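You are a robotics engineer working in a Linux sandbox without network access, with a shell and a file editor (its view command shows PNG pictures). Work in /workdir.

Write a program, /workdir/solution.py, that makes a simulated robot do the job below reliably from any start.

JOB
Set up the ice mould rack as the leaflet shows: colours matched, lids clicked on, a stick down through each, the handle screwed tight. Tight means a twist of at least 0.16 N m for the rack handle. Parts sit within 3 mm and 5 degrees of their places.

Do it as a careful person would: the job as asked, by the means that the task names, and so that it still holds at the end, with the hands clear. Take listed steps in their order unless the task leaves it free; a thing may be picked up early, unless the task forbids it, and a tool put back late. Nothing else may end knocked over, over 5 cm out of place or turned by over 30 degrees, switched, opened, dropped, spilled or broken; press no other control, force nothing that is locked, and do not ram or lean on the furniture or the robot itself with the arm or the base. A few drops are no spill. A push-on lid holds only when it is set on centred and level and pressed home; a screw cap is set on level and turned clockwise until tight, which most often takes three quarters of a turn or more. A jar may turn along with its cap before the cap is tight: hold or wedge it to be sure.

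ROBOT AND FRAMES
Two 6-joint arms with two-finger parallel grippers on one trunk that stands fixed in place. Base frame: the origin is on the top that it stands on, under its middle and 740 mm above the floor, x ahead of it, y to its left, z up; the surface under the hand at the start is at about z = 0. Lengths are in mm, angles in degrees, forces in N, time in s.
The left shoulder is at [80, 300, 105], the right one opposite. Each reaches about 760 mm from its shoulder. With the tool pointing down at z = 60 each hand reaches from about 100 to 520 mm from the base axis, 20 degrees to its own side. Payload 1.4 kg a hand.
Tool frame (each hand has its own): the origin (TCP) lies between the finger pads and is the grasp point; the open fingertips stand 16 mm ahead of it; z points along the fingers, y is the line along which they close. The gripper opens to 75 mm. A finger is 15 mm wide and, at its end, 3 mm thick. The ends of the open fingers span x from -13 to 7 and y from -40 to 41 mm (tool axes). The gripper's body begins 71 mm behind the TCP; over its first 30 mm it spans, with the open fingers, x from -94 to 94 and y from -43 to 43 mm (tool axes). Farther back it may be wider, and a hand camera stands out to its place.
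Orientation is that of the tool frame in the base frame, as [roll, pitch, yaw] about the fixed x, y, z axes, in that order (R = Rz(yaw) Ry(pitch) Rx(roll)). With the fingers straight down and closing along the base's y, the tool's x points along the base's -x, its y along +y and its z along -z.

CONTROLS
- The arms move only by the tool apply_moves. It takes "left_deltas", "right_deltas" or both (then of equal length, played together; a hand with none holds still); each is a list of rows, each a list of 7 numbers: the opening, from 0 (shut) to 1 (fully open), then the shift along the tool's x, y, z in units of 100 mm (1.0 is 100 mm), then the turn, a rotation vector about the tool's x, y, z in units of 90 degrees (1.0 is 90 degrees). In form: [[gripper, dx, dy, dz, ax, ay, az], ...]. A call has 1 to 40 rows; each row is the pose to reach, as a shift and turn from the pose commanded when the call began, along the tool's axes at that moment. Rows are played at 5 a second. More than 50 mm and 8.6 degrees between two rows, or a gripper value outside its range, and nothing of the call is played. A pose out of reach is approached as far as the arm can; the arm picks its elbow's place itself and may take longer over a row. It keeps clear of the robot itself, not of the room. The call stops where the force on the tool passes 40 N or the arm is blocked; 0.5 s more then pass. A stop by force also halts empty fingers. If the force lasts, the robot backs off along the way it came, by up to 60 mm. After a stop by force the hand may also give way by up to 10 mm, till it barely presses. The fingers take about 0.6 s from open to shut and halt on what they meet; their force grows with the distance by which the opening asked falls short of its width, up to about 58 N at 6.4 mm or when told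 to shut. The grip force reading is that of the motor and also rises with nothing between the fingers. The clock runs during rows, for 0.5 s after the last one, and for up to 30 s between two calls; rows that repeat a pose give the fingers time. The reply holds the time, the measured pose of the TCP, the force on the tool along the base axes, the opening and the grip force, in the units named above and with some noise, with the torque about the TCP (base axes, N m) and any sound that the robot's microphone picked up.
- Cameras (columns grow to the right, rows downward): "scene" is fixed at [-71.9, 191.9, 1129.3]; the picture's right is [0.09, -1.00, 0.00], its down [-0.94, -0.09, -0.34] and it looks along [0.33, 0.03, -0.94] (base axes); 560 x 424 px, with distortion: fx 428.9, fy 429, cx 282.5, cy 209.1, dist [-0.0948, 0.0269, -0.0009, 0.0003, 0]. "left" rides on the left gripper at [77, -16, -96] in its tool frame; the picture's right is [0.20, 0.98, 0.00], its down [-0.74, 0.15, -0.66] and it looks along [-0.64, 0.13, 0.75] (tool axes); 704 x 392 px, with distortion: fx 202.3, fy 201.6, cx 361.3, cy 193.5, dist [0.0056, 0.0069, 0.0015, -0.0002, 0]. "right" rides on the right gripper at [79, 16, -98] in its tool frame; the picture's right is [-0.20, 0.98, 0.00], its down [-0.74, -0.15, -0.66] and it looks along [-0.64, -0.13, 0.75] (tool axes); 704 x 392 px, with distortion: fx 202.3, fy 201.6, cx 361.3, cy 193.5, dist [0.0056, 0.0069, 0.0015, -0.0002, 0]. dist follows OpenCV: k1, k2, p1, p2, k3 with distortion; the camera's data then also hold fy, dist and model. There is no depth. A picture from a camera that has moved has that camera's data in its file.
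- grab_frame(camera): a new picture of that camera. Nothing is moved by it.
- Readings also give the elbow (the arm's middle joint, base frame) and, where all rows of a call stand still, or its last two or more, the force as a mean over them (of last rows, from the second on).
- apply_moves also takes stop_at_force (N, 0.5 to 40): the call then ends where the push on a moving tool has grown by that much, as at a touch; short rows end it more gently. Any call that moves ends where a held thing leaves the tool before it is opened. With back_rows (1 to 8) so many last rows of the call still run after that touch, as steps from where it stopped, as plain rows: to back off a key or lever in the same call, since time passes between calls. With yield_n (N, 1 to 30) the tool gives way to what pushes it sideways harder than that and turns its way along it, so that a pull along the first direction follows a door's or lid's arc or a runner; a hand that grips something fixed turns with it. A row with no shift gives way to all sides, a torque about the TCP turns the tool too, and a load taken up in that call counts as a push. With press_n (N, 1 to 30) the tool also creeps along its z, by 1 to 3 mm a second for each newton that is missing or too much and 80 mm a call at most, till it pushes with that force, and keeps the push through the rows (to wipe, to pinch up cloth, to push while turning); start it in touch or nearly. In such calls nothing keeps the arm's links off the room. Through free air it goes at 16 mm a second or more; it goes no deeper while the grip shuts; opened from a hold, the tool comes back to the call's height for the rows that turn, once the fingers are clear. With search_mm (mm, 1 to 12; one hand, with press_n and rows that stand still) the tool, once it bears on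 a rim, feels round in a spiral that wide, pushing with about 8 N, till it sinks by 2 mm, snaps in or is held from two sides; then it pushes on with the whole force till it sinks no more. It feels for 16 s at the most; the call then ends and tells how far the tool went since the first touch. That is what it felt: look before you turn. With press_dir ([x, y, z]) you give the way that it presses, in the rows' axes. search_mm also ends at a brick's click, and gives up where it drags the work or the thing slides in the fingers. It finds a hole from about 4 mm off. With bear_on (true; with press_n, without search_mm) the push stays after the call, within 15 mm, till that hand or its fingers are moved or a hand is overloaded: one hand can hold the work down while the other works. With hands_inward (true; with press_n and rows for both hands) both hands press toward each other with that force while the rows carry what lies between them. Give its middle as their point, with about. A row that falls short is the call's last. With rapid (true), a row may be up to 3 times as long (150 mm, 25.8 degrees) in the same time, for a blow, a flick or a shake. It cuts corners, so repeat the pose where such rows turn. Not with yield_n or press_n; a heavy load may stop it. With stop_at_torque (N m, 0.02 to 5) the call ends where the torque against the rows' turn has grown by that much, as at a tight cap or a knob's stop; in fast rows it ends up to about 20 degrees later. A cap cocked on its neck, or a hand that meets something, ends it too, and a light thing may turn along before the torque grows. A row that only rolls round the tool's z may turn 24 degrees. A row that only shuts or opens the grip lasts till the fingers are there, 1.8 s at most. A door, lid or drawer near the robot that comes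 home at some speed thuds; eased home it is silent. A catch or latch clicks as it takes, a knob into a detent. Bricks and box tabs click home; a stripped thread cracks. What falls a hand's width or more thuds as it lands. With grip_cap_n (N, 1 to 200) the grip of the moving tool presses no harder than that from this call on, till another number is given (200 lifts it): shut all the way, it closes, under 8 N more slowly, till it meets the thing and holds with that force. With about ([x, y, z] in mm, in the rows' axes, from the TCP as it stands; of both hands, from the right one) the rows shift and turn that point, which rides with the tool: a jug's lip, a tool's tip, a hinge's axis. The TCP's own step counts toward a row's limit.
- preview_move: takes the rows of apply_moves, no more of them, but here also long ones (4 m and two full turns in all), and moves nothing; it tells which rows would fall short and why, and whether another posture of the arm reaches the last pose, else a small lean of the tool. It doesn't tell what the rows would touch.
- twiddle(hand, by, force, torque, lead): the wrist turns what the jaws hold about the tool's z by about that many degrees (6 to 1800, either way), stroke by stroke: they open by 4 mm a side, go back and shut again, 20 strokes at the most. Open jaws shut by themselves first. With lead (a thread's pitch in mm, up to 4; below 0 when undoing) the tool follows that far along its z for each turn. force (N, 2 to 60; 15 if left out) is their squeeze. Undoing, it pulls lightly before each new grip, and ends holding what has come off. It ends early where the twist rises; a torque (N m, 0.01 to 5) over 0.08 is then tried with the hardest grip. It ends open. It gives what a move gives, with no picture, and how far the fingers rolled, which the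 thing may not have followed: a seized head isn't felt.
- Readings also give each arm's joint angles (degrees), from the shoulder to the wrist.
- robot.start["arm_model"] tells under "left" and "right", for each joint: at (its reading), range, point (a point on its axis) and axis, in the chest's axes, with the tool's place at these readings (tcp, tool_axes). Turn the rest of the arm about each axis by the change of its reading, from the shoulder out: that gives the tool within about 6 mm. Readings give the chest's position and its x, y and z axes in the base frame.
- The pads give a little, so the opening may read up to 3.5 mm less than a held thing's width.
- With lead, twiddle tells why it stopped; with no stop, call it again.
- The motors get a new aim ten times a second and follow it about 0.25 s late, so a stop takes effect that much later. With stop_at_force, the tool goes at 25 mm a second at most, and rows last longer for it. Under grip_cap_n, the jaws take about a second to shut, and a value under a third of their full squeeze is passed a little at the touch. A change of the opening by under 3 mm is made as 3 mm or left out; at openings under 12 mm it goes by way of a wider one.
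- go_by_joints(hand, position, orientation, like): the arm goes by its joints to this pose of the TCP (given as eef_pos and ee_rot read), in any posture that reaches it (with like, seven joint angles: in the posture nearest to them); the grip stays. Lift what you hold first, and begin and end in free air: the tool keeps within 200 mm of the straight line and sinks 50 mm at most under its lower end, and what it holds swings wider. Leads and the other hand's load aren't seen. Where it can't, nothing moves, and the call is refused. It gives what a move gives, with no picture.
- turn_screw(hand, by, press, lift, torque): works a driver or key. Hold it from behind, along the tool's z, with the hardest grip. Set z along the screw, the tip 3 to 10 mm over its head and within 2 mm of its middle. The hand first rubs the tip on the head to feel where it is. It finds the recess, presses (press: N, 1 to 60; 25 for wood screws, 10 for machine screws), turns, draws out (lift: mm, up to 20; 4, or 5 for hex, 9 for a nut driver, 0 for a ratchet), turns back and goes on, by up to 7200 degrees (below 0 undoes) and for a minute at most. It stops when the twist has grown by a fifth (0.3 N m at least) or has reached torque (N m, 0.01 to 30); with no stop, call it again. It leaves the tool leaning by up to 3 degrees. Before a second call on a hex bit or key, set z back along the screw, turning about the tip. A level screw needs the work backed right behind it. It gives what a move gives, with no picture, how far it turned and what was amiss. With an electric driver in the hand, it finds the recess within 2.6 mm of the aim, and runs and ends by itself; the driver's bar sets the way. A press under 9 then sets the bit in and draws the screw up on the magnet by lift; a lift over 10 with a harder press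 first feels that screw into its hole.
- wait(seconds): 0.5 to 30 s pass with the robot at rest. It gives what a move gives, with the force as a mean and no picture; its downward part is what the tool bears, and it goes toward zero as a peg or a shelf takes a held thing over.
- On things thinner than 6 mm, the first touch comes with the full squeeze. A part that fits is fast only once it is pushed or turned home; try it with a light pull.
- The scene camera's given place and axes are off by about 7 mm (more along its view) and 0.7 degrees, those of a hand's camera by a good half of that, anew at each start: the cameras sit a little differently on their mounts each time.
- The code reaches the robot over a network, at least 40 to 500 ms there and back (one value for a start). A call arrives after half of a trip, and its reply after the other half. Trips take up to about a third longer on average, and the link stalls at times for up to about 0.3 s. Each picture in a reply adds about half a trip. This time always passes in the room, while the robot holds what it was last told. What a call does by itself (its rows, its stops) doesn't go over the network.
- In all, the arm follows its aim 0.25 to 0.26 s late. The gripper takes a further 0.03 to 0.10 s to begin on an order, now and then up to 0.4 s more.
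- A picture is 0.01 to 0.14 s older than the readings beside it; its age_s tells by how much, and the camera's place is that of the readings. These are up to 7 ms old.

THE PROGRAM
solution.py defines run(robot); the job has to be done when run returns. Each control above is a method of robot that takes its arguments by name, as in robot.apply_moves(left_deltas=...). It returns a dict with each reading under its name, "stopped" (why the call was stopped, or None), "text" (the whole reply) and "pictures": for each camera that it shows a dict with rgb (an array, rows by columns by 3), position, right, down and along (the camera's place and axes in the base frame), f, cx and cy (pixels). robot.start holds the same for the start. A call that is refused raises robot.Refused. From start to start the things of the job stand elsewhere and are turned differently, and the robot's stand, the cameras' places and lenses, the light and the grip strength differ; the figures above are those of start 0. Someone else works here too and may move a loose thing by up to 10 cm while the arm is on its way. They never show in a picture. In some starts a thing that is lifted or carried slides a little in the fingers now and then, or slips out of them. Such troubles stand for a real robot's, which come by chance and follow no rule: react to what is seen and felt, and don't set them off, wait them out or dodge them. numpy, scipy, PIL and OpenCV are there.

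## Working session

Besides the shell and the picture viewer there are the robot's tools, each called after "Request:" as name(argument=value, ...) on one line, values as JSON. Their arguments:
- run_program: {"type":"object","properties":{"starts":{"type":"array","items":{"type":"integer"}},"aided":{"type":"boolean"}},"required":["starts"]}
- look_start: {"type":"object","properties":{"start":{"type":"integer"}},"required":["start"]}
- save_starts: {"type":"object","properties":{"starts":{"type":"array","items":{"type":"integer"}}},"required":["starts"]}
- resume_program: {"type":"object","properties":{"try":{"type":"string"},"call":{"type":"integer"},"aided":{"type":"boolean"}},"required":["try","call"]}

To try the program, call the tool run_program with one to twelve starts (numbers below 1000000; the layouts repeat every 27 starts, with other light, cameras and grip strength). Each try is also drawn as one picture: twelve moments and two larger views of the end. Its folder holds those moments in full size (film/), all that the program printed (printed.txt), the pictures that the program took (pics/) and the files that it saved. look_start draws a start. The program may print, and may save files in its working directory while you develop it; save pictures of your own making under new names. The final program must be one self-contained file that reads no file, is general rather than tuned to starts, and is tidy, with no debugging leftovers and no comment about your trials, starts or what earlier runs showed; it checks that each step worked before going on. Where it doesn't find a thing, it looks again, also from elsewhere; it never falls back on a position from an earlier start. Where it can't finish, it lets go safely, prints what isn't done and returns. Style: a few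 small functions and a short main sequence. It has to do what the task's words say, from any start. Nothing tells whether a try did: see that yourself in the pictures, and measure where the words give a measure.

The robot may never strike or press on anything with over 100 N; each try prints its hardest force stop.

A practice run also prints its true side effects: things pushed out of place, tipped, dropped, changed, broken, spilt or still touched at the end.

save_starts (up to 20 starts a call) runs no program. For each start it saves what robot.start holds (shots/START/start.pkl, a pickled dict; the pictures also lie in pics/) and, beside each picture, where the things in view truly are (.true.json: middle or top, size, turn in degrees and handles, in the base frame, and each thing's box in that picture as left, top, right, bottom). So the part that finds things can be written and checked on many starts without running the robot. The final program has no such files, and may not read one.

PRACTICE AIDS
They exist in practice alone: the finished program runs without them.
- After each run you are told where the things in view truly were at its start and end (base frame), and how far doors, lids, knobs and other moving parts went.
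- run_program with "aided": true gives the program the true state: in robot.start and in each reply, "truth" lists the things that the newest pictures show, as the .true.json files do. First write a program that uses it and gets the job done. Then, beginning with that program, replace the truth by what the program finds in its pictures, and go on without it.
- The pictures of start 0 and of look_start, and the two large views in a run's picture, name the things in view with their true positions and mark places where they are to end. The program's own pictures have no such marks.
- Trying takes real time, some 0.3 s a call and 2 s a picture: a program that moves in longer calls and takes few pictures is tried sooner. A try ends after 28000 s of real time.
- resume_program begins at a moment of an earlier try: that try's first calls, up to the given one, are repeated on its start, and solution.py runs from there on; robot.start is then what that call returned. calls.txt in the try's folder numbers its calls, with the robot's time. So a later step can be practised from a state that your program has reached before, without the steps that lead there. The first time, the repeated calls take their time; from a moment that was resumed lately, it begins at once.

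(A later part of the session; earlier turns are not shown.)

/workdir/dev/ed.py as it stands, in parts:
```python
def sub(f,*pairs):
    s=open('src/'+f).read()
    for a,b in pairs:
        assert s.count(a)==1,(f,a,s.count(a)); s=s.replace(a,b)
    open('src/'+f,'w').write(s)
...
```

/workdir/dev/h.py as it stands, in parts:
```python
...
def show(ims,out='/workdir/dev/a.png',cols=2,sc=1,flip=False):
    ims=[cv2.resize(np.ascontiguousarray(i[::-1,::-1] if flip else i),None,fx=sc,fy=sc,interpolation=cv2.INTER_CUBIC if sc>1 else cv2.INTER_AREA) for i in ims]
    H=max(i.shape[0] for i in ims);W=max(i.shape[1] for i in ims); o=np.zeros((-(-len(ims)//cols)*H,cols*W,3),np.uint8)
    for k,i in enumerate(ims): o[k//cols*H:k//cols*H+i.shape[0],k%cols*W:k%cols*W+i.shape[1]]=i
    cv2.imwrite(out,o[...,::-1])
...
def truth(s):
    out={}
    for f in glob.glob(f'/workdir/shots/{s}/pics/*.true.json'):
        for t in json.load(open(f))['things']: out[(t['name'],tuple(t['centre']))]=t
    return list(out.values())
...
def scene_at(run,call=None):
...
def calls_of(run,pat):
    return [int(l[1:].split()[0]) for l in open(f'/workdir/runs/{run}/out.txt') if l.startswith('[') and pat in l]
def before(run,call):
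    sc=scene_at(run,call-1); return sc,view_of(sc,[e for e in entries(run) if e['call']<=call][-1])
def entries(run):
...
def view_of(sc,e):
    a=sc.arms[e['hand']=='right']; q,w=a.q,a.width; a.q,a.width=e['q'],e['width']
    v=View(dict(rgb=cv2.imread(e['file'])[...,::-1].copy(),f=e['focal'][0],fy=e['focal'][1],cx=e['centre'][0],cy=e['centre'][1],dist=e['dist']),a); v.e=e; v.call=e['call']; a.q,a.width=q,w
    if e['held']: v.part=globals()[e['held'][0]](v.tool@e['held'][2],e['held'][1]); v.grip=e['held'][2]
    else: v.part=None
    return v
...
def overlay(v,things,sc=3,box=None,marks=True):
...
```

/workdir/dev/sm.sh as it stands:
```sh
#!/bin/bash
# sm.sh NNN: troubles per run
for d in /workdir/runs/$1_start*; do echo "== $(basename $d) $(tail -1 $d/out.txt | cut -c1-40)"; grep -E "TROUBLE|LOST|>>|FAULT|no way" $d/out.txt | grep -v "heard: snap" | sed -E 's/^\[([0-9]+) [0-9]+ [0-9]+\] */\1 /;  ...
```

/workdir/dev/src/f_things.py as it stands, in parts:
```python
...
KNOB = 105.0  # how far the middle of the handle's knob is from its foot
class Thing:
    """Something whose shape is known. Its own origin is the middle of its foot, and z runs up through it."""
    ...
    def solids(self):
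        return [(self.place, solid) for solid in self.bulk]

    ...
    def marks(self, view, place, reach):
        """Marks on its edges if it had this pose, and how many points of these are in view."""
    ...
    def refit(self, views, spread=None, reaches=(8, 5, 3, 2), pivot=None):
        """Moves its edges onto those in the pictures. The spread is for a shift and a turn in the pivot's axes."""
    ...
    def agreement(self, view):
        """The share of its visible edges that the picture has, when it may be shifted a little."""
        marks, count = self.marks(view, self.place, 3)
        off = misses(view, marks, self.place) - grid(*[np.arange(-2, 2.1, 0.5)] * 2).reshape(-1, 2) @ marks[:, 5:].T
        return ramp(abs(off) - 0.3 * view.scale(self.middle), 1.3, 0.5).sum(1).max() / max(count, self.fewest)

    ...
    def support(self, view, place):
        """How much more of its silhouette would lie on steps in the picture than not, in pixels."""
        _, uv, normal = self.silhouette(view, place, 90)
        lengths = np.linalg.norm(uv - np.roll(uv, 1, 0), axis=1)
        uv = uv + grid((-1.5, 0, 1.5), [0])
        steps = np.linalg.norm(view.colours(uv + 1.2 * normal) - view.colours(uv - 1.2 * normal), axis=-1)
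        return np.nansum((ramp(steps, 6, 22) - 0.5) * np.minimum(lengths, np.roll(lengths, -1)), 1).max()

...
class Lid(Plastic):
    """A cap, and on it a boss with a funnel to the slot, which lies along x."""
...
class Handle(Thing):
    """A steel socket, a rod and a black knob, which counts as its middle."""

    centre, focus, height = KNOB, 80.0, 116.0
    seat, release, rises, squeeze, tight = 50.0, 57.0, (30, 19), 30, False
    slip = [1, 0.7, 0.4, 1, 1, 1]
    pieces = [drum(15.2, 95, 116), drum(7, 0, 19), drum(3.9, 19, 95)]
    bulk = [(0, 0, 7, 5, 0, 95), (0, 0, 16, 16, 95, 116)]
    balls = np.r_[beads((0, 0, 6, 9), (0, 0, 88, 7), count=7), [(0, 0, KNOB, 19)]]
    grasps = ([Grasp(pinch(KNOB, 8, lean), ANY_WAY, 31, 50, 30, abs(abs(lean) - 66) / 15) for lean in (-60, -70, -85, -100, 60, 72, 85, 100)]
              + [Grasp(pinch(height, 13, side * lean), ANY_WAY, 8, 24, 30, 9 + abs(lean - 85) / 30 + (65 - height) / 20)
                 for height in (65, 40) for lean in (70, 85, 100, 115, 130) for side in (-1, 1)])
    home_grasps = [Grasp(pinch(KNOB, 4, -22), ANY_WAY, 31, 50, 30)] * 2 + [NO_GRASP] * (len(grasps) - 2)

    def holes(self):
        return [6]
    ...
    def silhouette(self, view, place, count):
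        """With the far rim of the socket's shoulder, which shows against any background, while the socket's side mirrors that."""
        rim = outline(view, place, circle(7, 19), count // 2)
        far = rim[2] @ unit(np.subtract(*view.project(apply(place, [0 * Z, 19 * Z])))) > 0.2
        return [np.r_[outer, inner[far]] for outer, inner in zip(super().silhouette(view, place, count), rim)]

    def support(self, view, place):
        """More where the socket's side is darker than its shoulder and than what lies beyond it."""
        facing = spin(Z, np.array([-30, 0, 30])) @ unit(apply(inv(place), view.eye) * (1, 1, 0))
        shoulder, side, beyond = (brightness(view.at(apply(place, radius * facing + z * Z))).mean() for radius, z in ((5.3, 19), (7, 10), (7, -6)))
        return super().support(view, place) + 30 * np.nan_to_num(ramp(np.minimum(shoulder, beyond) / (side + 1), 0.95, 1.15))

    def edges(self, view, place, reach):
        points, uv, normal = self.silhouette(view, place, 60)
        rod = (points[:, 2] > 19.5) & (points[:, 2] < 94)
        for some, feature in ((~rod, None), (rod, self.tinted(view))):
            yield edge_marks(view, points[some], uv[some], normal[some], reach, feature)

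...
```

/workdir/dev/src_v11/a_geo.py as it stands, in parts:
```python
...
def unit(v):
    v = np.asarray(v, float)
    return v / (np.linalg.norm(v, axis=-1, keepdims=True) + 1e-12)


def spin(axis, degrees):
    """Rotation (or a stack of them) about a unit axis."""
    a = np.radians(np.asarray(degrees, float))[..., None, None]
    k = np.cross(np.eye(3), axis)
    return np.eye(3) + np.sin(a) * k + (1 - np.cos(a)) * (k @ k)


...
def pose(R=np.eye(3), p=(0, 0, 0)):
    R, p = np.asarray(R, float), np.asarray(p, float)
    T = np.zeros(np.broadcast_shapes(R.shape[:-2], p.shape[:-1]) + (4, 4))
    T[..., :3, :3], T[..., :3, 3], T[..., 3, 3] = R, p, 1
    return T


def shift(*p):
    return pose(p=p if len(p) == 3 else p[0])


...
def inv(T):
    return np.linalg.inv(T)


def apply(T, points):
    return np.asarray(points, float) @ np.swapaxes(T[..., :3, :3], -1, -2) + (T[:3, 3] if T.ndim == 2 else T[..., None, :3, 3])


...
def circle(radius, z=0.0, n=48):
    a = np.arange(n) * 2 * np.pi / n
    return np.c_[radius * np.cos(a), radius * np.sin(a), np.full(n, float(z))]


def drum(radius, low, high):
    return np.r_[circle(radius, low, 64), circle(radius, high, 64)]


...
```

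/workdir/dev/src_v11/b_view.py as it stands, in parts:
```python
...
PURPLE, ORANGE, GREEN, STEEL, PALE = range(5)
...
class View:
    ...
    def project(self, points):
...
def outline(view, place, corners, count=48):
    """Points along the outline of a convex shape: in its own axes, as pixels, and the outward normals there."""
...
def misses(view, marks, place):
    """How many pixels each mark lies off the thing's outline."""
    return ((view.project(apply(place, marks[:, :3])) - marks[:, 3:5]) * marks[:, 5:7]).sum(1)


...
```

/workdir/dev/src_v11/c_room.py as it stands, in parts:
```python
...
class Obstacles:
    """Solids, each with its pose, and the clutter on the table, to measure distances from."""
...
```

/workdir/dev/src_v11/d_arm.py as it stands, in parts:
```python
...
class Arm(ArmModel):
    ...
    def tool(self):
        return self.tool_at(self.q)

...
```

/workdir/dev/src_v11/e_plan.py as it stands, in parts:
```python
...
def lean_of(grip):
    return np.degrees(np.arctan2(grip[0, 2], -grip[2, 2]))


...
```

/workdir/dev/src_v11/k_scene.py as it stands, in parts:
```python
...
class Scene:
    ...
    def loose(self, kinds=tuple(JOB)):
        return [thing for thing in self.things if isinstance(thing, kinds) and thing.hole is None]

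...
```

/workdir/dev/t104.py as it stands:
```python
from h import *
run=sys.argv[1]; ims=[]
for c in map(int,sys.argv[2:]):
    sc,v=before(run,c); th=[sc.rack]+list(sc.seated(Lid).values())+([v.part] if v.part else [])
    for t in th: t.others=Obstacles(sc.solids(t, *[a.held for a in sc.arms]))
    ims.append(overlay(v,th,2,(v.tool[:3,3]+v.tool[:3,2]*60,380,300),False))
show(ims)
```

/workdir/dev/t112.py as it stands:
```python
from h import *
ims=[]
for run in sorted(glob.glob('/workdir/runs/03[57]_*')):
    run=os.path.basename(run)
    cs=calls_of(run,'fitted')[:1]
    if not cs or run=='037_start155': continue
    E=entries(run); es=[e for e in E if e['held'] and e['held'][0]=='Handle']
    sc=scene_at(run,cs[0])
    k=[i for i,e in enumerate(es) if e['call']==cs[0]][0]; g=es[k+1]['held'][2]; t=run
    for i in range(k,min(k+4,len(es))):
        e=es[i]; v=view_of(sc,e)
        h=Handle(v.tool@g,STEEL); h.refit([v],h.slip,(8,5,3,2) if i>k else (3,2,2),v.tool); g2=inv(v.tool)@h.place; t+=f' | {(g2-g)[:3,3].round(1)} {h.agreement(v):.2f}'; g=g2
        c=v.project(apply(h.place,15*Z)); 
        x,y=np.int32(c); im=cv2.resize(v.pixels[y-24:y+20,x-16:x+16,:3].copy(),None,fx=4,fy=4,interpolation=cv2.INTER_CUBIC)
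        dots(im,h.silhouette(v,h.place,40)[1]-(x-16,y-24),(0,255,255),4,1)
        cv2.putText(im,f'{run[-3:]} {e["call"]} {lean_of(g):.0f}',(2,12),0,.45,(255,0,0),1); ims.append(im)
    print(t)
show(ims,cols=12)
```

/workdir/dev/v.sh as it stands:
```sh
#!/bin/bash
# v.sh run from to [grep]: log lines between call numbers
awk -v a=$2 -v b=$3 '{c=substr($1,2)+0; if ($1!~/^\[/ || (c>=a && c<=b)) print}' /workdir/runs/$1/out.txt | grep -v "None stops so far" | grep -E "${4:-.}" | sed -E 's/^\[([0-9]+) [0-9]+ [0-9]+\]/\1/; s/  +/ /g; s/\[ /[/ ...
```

View /workdir/dev/a.png

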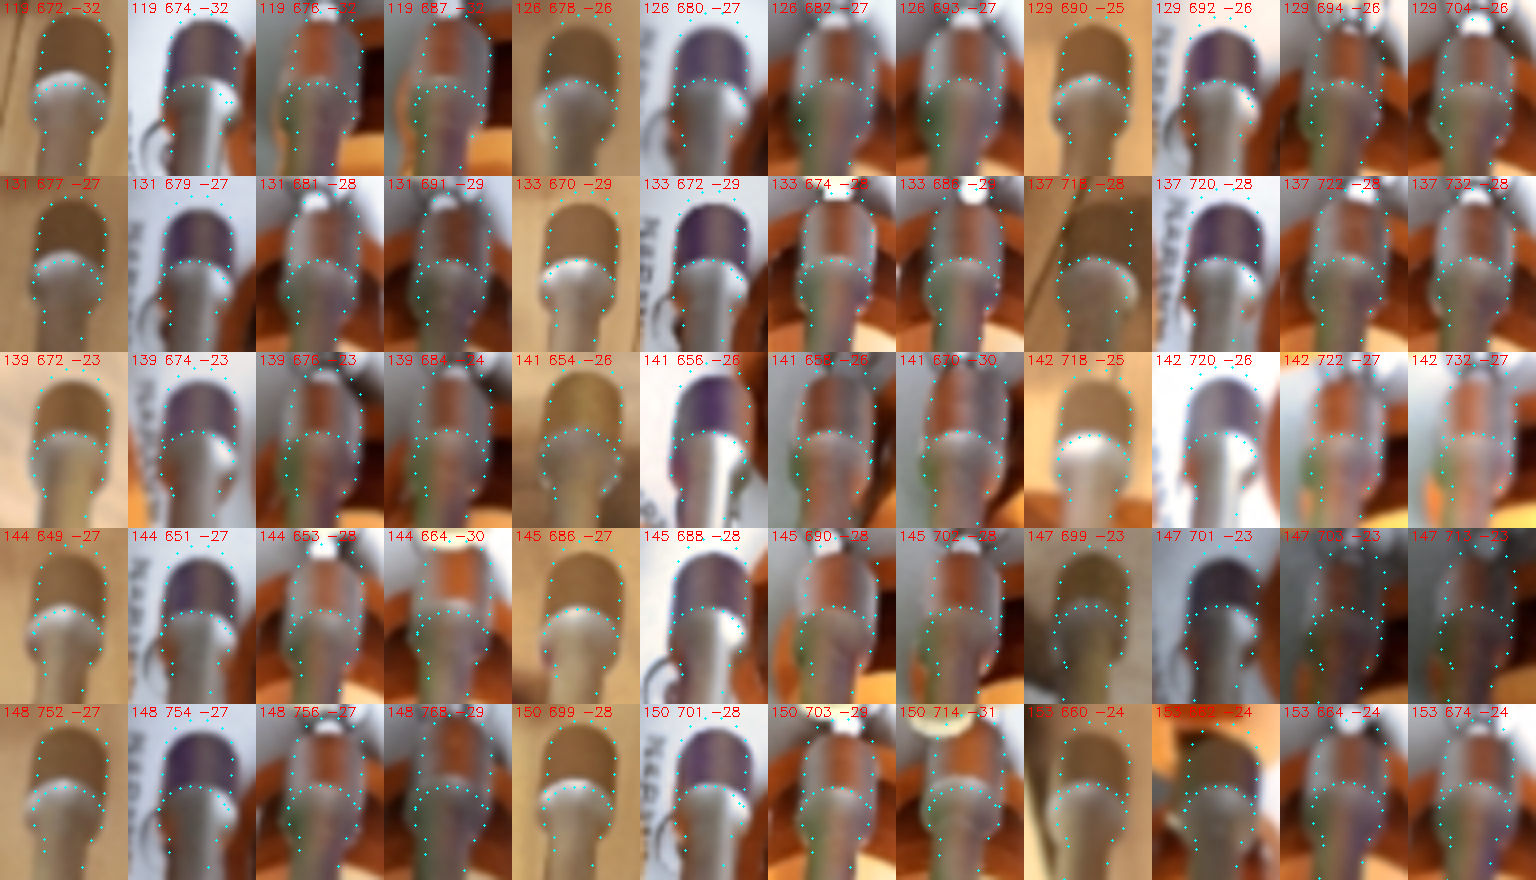

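```bash
cd /workdir/dev; cat > t113.py <<'E'
from h import *
D=[]
for run in sorted(glob.glob('/workdir/runs/03[57]_*')):
    run=os.path.basename(run)
    cs=calls_of(run,'fitted')[:1]
    if not cs or run=='037_start155': continue
    E=entries(run); es=[e for e in E if e['held'] and e['held'][0]=='Handle']
    sc=scene_at(run,cs[0])
    k=[i for i,e in enumerate(es) if e['call']==cs[0]][0]; g=es[k+1]['held'][2]
    D+=[(view_of(sc,es[i]),g) for i in (k,k+1)]
def model(r,zr,rod,top):
    class H(Handle):
        pieces=[Handle.pieces[0],np.r_[drum(r,0,zr),circle(rod,top)],drum(rod,top,95)]
        def silhouette(self, view, place, count):
            rim = outline(view, place, circle(r, zr), count // 2)
            far = rim[2] @ unit(np.subtract(*view.project(apply(place, [0 * Z, 19 * Z])))) > 0.2
            return [np.r_[outer, inner[far]] for outer, inner in zip(Thing.silhouette(self,view, place, count), rim)]
    return H
for p in [(7,19,3.9,19.1),(7,16,3.9,16.1),(7.5,16,3.9,16.1),(8,16,3.9,16.1),(7.5,15,3.9,15.1),(7.5,16,4.3,16.1),(7.5,16,4.7,16.1),(7.5,16,4.3,19.4)]:
    H=model(*p); R=[]; M={k:[] for k in ('foot','rim','side','rod','knob','back')}; dd=[]
    for v,g in D:
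        h=H(v.tool@g,STEEL); h.refit([v],h.slip,(3,2,2),v.tool); R.append(h.agreement(v)); dd.append((inv(v.tool)@h.place-g)[:3,3])
        m=h.marks(v,h.place,3)[0]; o=-misses(v,m,h.place); z=m[:,2]; d=m[:,5:]@unit(np.subtract(*v.project(apply(h.place,[0*Z,19*Z]))))
        for k,s in (('foot',(z<1)&(d>.6)),('rim',(abs(z-p[1])<.1)&(d>.6)),('side',(z<p[1]+.1)&(abs(d)<.4)),('rod',(z>22)&(z<90)),('knob',z>94),('back',(z<20)&(d<-.5))): M[k]+=list(o[s])
    print(p,np.mean(R).round(3),{k:float(np.median(x).round(2)) for k,x in M.items() if x},np.mean(dd,0),np.std(dd,0))
E
python3 t113.py
```

```text
(7, 19, 3.9, 19.1) 0.648 {'foot': -2.18, 'rim': 0.87, 'side': 0.58, 'rod': 1.01, 'knob': -0.21, 'back': 1.16} [ 1.46 -0.46 -0.67] [0.59 0.52 0.26]
(7, 16, 3.9, 16.1) 0.708 {'foot': -0.32, 'rim': 0.13, 'side': 0.85, 'rod': 1.14, 'knob': -0.3, 'back': 1.8} [-0.01 -0.23  0.08] [0.2  0.48 0.29]
(7.5, 16, 3.9, 16.1) 0.752 {'foot': -0.22, 'rim': 0.13, 'side': 0.41, 'rod': 1.22, 'knob': -0.31, 'back': 1.19} [-0.57 -0.1   0.36] [0.19 0.34 0.3 ]
(8, 16, 3.9, 16.1) 0.774 {'foot': -0.16, 'rim': 0.05, 'side': -0.05, 'rod': 1.31, 'knob': -0.35, 'back': 0.36} [-1.13  0.02  0.66] [0.18 0.34 0.3 ]
(7.5, 15, 3.9, 15.1) 0.747 {'foot': 0.17, 'rim': -0.32, 'side': 0.38, 'rod': 1.19, 'knob': -0.31, 'back': 1.16} [-0.9  -0.05  0.5 ] [0.18 0.36 0.32]
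(7.5, 16, 4.3, 16.1) 0.811 {'foot': -0.24, 'rim': 0.09, 'side': 0.45, 'rod': 0.76, 'knob': -0.32, 'back': 1.11} [-0.55 -0.09  0.35] [0.19 0.32 0.3 ]
(7.5, 16, 4.7, 16.1) 0.839 {'foot': -0.21, 'rim': 0.1, 'side': 0.47, 'rod': 0.29, 'knob': -0.33, 'back': 1.11} [-0.56 -0.06  0.37] [0.2  0.33 0.3 ]
(7.5, 16, 4.3, 19.4) 0.815 {'foot': -0.24, 'rim': 0.09, 'side': 0.44, 'rod': 0.75, 'knob': -0.33, 'back': 1.1} [-0.56 -0.08  0.35] [0.19 0.32 0.3 ]
```

```bash
cd /workdir/dev; cat > /tmp/e.py <<'E'
from ed import *
sub('f_things.py',("pieces = [drum(15.2, 95, 116), drum(7, 0, 19), drum(3.9, 19, 95)]","pieces = [drum(15.1, 95, 116), drum(8, 0, 16), drum(5, 16, 95)]"),
("bulk = [(0, 0, 7, 5, 0, 95), (0, 0, 16, 16, 95, 116)]","bulk = [(0, 0, 8, 5, 0, 95), (0, 0, 16, 16, 95, 116)]"),
("circle(7, 19), count // 2)","circle(8, 16), count // 2)"),("[0 * Z, 19 * Z]","[0 * Z, 16 * Z]"),("((5.3, 19), (7, 10), (7, -6))","((6.3, 16), (8, 8), (8, -6))"),("(points[:, 2] > 19.5) & (points[:, 2] < 94)","(points[:, 2] > 17) & (points[:, 2] < 94)"))
E
PYTHONPATH=. python3 /tmp/e.py; sed -i 's/^show(ims,cols=12)/show(ims[24:],cols=12)/' t112.py; python3 t112.py; cat > t111.py <<'E'
from h import *
for run in sorted(glob.glob('/workdir/runs/03*_*')):
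    run=os.path.basename(run)
    if not os.path.exists(f'/workdir/runs/{run}/views.pkl') or not os.path.exists(f'/workdir/runs/{run}/out.txt'): continue
    for c in calls_of(run,'fitted')[:4]:
      try:
        E=entries(run); es=[e for e in E if e['held'] and e['held'][0]=='Handle']
        sc=scene_at(run,c)
        k=[i for i,e in enumerate(es) if e['call']==c][0]
        e=es[k]; v=view_of(sc,e); g=es[k+1]['held'][2]; h=Handle(v.tool@g,STEEL); knob=apply(g,KNOB*Z)
      except Exception as ex: continue
      s=np.array([[h.support(v,v.tool@shift(knob+x*X)@pose(spin(Y,a))@shift(-knob)@g) for a in range(-14,15,1)] for x in (-3,0,3)]).max(0)
      b=np.nanargmax(s); print(f'{run[-3:]}/{c}: {b-14} m{s[b]-np.nanmax(s[abs(np.arange(29)-b)>3]):.0f}',end=' | ')
E
python3 t111.py
```

```text
035_start119 | [-0.6  0.1 -0. ] 0.67 | [-0.2 -0.4  0.4] 0.76 | [-0.   0.5 -0.1] 0.62 | [ 0.4  0.  -0.5] 0.62
035_start126 | [-1.1 -0.2  0.9] 0.90 | [-0.3  0.   0.5] 0.94 | [ 0.3  0.2 -0.3] 0.78 | [ 0.2 -0.  -0. ] 0.78
035_start129 | [-1.2 -0.1  0.7] 0.96 | [-0.2  0.   0.2] 0.92 | [ 0.4  0.3 -0.4] 0.83 | [-0.2 -0.1  0. ] 0.84
035_start131 | [-1.   0.2  0.3] 0.81 | [-0.3 -0.   1. ] 0.88 | [ 0.3  0.1 -0.4] 0.82 | [ 1.2  0.1 -0.6] 0.73
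035_start133 | [-1.3  0.2  1. ] 0.98 | [-0.2 -0.1  0.3] 0.92 | [0.  0.3 0. ] 0.79 | [ 0.3 -0.1 -0.1] 0.80
035_start137 | [-1.1  0.6  0.8] 0.80 | [-0.2  0.7  0.3] 0.91 | [ 0.   0.1 -0.1] 0.84 | [ 0.5  0.  -0.3] 0.84
035_start139 | [-1.   0.2  0.5] 0.90 | [-0.2  0.2  0.6] 0.79 | [0.1 0.2 0.2] 0.72 | [ 1.2 -0.  -0.6] 0.68
035_start141 | [-1.5 -0.3  0.9] 0.75 | [-0.1 -0.2  0.2] 0.76 | [ 0.   0.3 -0.1] 0.83 | [ 5.3 -0.6 -2.8] 0.74
035_start142 | [-1.2  0.1  1. ] 0.84 | [-0.2  0.2  0.3] 0.78 | [ 0.7  0.4 -0.5] 0.79 | [-0.  -0.2  0.1] 0.72
037_start144 | [-1.1 -0.   0.6] 0.98 | [ 0. -0.  0.] 0.92 | [-0.   0.1 -0.2] 0.84 | [ 5.4 -0.2 -3.4] 0.82
037_start145 | [-1.1  0.6  0.8] 0.86 | [-0.  -0.1  0.2] 0.92 | [0.  0.4 0.1] 0.87 | [ 0.2  0.3 -0.1] 0.87
037_start147 | [-1.1 -0.3  0.4] 0.79 | [-0.3  0.2  0.7] 0.77 | [-0.1  0.3  0.3] 0.64 | [ 0.3 -0.1  0. ] 0.61
037_start148 | [-1.   0.3  0.5] 0.98 | [-0.1 -0.   0. ] 0.86 | [ 0.1  0.2 -0.3] 0.86 | [ 5.2  0.4 -3. ] 0.70
037_start150 | [-1.1 -0.1  0.4] 0.93 | [-0.  -0.2 -0.2] 0.93 | [ 0.1  0.1 -0.1] 0.81 | [ 5.6  0.  -3.6] 0.81
037_start153 | [-1.1 -0.4  0.9] 0.89 | [ 0.1 -0.2 -0.2] 0.78 | [-0.1  0.5  0.3] 0.83 | [ 0.7 -0.1 -0.2] 0.83
132/721: 0 m37 | 134/707: -3 m27 | 135/681: -1 m58 | 136/837: -1 m60 | 139/838: 0 m51 | 141/678: -1 m53 | 142/727: -2 m35 | 143/828: 0 m13 | 143/885: -1 m9 | 119/672: 2 m11 | 119/737: -3 m44 | 126/678: 0 m59 | 129/690: 0 m44 | 131/677: 0 m30 | 133/670: -1 m58 | 137/718: -1 m52 | 139/672: 0 m62 | 141/654: -3 m49 | 141/719: 0 m37 | 141/797: -2 m21 | 142/718: 0 m27 | 144/649: -1 m55 | 145/686: 0 m44 | 147/699: 0 m50 | 148/752: 0 m50 | 148/815: -1 m53 | 150/699: -1 m49 | 150/759: -1 m47 | 153/660: 0 m54 | 155/656: 6 m59 | 155/725: 0 m41 | 155/815: -2 m22 | 155/856: 0 m53 | 
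```

View /workdir/dev/a.png

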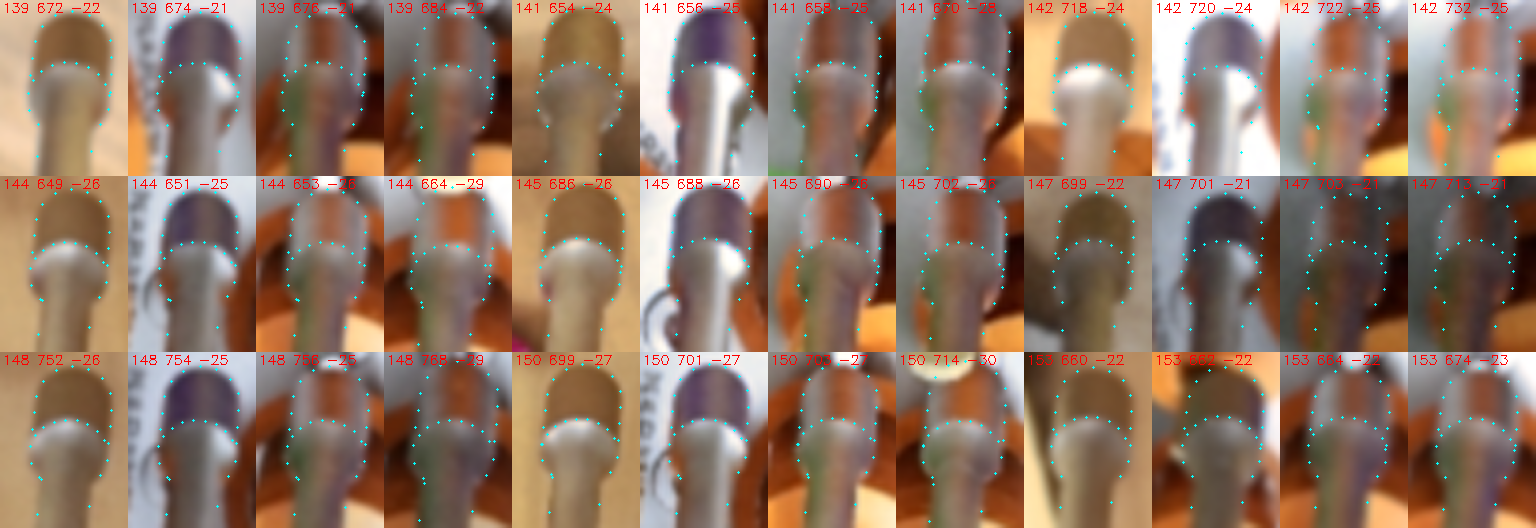

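```bash
cd /workdir/dev; W=130 ./v.sh 037_start150 250 640 "PLACED (orange|stick)|TROUB|>>|choose orange lid|hooked|pressed|slot|deliver" | grep -v "green\|purple" | head -60; ls ../runs/037_start150/film; grep -n "orange\|lid" ../runs/037_start150/printed.txt | head
```

```text
258 deliver orange lid 3 [-25.3 -14.4 124.2 69.7 -1.8 66.9]
266 hooked [0.2 0.8 2.5] [0.4 0.2 4.2] [4. 7. 14. 21. 22. 18. 11. 6.]
270 >> apply_moves None heard: snap
270 pressed 32 [-2. 1.6 -2.7] [-0.6 0. 24. ]
275 PLACED orange lid 3 [0.3 -1.1 1.2 0.4 -0.4 0. ] 0.87 
275 choose orange lid [241. -36.6 17.7] 0.79 left 8 2
277 choose orange lid [241.6 -35.7 15.1] 5.37 left 8 2
286 deliver orange lid 2 [-18.5 4.7 106.6 68.5 -1. 73.7]
294 hooked [-0.1 -0.4 1.5] [0.9 0.5 5.1] [0. 6. 17. 27. 30. 23. 12. 3.]
297 >> apply_moves None heard: snap
297 pressed 26 [-2.1 -2.4 -1.4] [-0.2 1.2 18.4]
302 PLACED orange lid 2 [-1.2 -0. -0. 0.2 -0.3 0. ] 0.91 
321 hooked [-1.2 0.4 0.8] [0.2 -0.8 2.9] [4. 5. 11. 18. 15. 19. 13. 7.]
324 >> apply_moves None heard: snap
324 pressed 26 [0.1 0.2 -1.4] [0.2 0.4 18.1]
349 hooked [0.7 -0.2 2.1] [1.4 0.1 3.2] [-1. 3. 12. 23. 28. 25. 14. 3.]
353 >> apply_moves None heard: snap
353 pressed 32 [-1.1 -0.9 -3.8] [-0.8 1.1 23.9]
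380 hooked [-1.2 1.7 9.6] [1. 0.1 13.1] [8. 14. 23. 29. 28. 21. 13. 8.]
380 pressed 8 [-1.2 1.7 9.6] [1. 0.1 13.1]
391 hooked [-0.7 -0.6 2.9] [-0.2 -0.7 7. ] [9. 14. 23. 30. 29. 21. 13. 8.]
394 >> apply_moves None heard: snap
394 pressed 26 [-3. -1.3 1.1] [1.1 0.8 20.1]
439 hooked [-0.9 0.3 1.9] [0.5 1.3 4.3] [-1. 8. 20. 30. 29. 19. 7. -1.]
443 >> apply_moves None heard: snap
443 pressed 32 [-3.8 0.6 -2.5] [0.2 -0.1 25.6]
459 deliver stick 2 [-13.7 3. 101.2 74.8 -8.2 78.4]
461 slot [0.4 0.7 25.5] 0.56
479 PLACED stick 2 [0.2 -0.3 -0. -0. -0. 0. ] 1.00 
489 deliver stick 0 [7.9 2.2 101.9 75.6 9.5 -79.3]
491 slot [0.5 -0.5 25.5] 0.42
505 >> apply_moves None left hand out of reach, approached as far as the arm can: row 3 (row 3: joint 4 at its end (1 is at the sh
507 PLACED stick 0 [0.1 0.8 -0. -0.2 0. 0. ] 1.00 
519 deliver stick 3 [-19.5 -16.5 118.1 76.8 -8. 72.5]
521 slot [0.8 0.4 25.6] 0.74
537 PLACED stick 3 [-0.2 0.3 0. 0. 0. -0. ] 1.00 
551 deliver stick 5 [-30.8 -13.8 113.9 71.8 -15.2 59.9]
553 slot [-0.2 -1. 25.6] 0.63
571 PLACED stick 5 [0. -0.1 -0. 0.1 0. 0. ] 1.00 
584 deliver stick 1 [9.8 -35.3 122.1 65.3 -4.4 10.6]
586 slot [0.4 0.6 25.6] 0.45
593 TROUBLE the stick did not go in
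596 deliver stick 1 [9.6 -35.6 121.7 66. -4.4 10.6]
598 slot [0.4 0.2 25.7] 0.24
619 PLACED stick 1 [0.4 0.1 -0. -0. 0.1 -0. ] 1.00 
635 deliver stick 4 [-17.2 2.3 100.7 69.4 -25.9 72.8]
637 slot [1.3 0.7 25.6] 1.33
00_0s.png
01_40s.png
02_90s.png
03_137s.png
04_254s.png
05_355s.png
06_553s.png
07_760s.png
08_935s.png
09_1096s.png
10_1349s.png
11_1549s.png
```

```bash
cd /workdir/dev; W=200 ./v.sh 037_start150 690 800 "landed|on stud|TROUB|>>|deliver"; sed -i 's/(v.tool\[:3,3\]+v.tool\[:3,2\]\*60,380,300)/(v.tool[:3,3]+v.tool[:3,2]*60,300,260)/' t104.py; python3 t104.py 037_start150 521 637 703 714 727 740 752 775
```

```text
701 deliver handle 6 [-13.4 -22. 114.8 61.1 1.7 0.8]
711 landed 43.54 2.96 [-2.5 0.6 6.2]
719 on stud 61.60 
720 TROUBLE the handle did not go in
723 deliver handle 6 [-12.7 -22.1 115.7 59.8 0.6 1.1]
731 landed 45.86 0.64 [1.1 -0.4 4.5]
739 on stud 71.28 
740 TROUBLE the handle did not go in
761 deliver handle 6 [-12.5 -27.2 120.9 53.4 1. 1.4]
770 landed 46.91 -0.41 [-1.1 -0.4 4.1]
781 on stud 54.35 
```

View /workdir/dev/a.png

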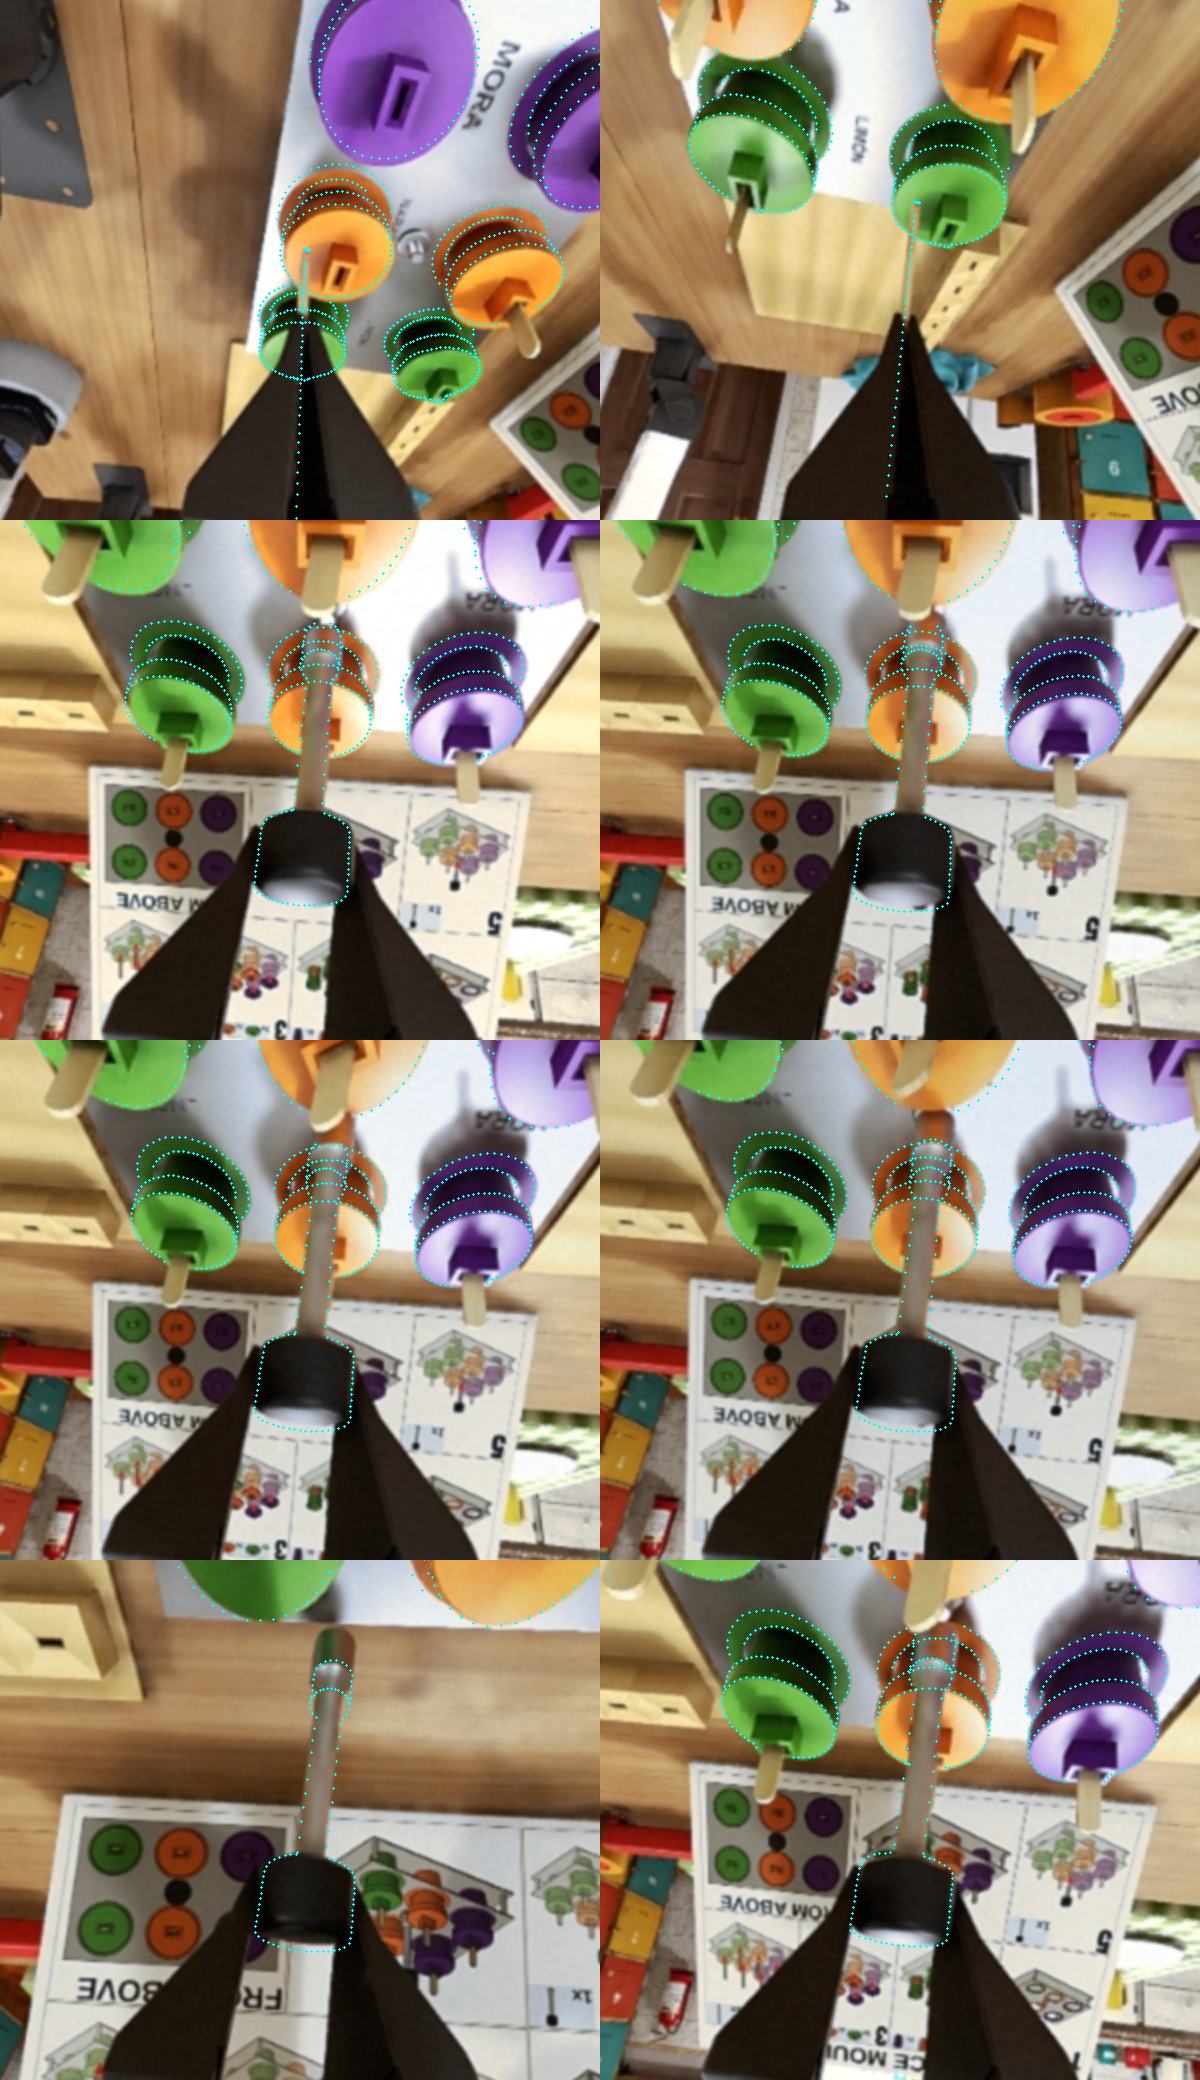

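```bash
cd /workdir/dev; ./sm.sh 037 | grep -A1 "start152\|start154"; c=$(grep -m1 "was not caught" ../runs/037_start152/out.txt | sed -E 's/^\[([0-9]+).*/\1/'); W=150 ./v.sh 037_start152 $((c-12)) $((c+50)) | head -40; W=150 ./v.sh 037_start154 140 175
```

```text
== 037_start152 [643 1010 106] GAVE UP
 421 green lid was not caught x3; 459 no way green lid [539.3 22.6 8.7]; 506 no way green lid [542.2 30.1 8.7]; 552 no way green lid [540.9 29.1 8.6]; 599 no way green lid [542.7 29.3 8.5]
--
== 037_start154 [444 697 61] GAVE UP
 158 stopped in row 4 (left hand): the held thing x2; 158 LOST orange mould [345.4 248.9 79.3] 30.20; 267 no way x4
411 PLACED purple lid 0 [-0.4 -0.3 1.1 0.5 -0.4 0. ] 0.89 
411 choose green lid [515. -4.5 8.4] 0.83 right 16 None
414 hover green lid [-4.9 -3.9 -0.1 0.6 0. -0.7] 0.55
419 shut 0.00 54.50 [1.4 3. 0.8 -0.1 0.7 0.5] [1.1 -0.2 0.1]
421 TROUBLE the green lid was not caught
421 choose green lid [510.6 -9. 8.4] 0.78 right 1 5
423 check green lid [507.3 -4.1 10.3] 3.65 0.10
430 check again green lid [506.8 -4.4 8.9] 1.93 0.09
430 relocated green lid [523 11 8] t1 0.97
430 choose green lid [523.3 10.6 8.4] 0.77 right 16 None
432 check green lid [520.1 5.4 8.4] 0.90 0.84
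432 choose green lid [520.2 5.5 8.4] 0.83 right 16 None
434 hover green lid [-1.6 0.9 0.2 0.7 -0.8 -2.2] 0.54
443 shut 0.00 54.50 [3.8 1.1 0.9 -0.3 1.1 0.3] [-0.6 0.3 -0.8]
445 TROUBLE the green lid was not caught
445 choose green lid [518.3 5.9 8.6] 1.28 right 16 None
447 check green lid [530.7 16.5 8.7] 1.51 0.82
447 choose green lid [530.7 16.4 8.5] 1.08 right 16 None
449 hover green lid [-3.5 0.7 -0.1 -0.2 0. -3.7] 0.56
455 shut 0.00 54.50 [3.6 0.3 1. -0.4 0.7 -0.1] [0.6 -1.4 1.1]
457 TROUBLE the green lid was not caught
457 choose green lid [527.1 16.7 8.4] 0.89 right 16 None
459 check green lid [539.4 23. 8.8] 1.61 0.69
459 no way green lid [539.3 22.6 8.7]
144 shut 46.10 48 [-1. -2.2 2.6 -0.1 0.4 0.3] [1.1 0.3 -0.7]
147 rack [0.7 0.1 0. -0. 0. -0.1] 0.97
147 in hand [-1.9 0.1 3.2 0. -0.1 0.1] 0.87
147 deliver orange mould 2 [-11.8 12.7 99.6 65.6 1.3 -1.3]
149 rack near [-0.4 1.1 -0. -0. 0. 0.4] 0.95
149 in hand [1.2 -0.3 -2.5 -0.2 -0.7 0.1] 0.61
149 truly [348.5 244.2 101.8] 
153 fed 55.00 [-0.6 0.6 55.4] [1.9 -1. 1.1]
154 fed 50.00 [0.1 -0.8 50.9] [4.3 -0.9 1.2]
155 fed 45.00 [-0.2 0.6 45.7] [1.5 -0.9 0.3]
156 fed 40.00 [0.1 0.4 41.5] [1.4 0. 0.5]
157 fed 35.00 [0.4 1.5 34.5] [2.2 -0.6 0.9]
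158 >> apply_moves stopped in row 4 (left hand): the held thing left the tool; the commanded pose is now the measured one stopped in row 4 (left hand)
158 TROUBLE stopped in row 4 (left hand): the held thing left the tool; the commanded pose is now the measured one
158 LOST orange mould [345.4 248.9 79.3] 30.20
168 choose purple mould [392.2 424.7 46.4] 0.37 left 5 0
170 check purple mould [391.1 426.1 45.4] 0.32 0.74
170 choose purple mould [391.1 426.1 45.4] 0.32 left 5 0
172 hover purple mould [0.2 -0.9 1.3 -0.2 -0.1 -0. ] 0.58
```

```bash
cd /workdir/dev; cat > t114.py <<'E'
from h import *
run='037_start152'; ims=[]
for c in (414,432,434,447,449,459):
    sc,v=before(run,c+1); th=[p for p in sc.loose(Lid) if p.colour==GREEN]
    for t in th: t.others=Obstacles(sc.solids(t))
    ims.append(overlay(v,th,2,(th[0].middle,300,240),False))
show(ims,cols=3)
a=sc.arms[1]; print(a.errors); print([ (round(lean_of(inv(g.tools[0]))),g.width) for g in Lid.grasps][16])
E
python3 t114.py; python3 -c "
from h import *
for t in truth(152%27):
    if 'lid' in t['name'] or 'leaf' in t['name'] or 'rack' in t['name']: print(t['name'],t['centre'],t.get('yaw'))"
```

```text
[-0.58  0.47 -0.27 -2.02  2.31  1.51 -1.06  0.06  0.34  0.93  3.11 -6.67 -0.26  0.15  0.13]
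(-40, 54.5)
ice mould rack [304.0, 243.0, 31.0] -87.0
purple mould lid [144.0, 37.0, 13.0] -101.0
purple mould lid [323.0, -15.0, 21.0] -90.0
orange mould lid [179.0, -99.0, 17.0] -111.0
```

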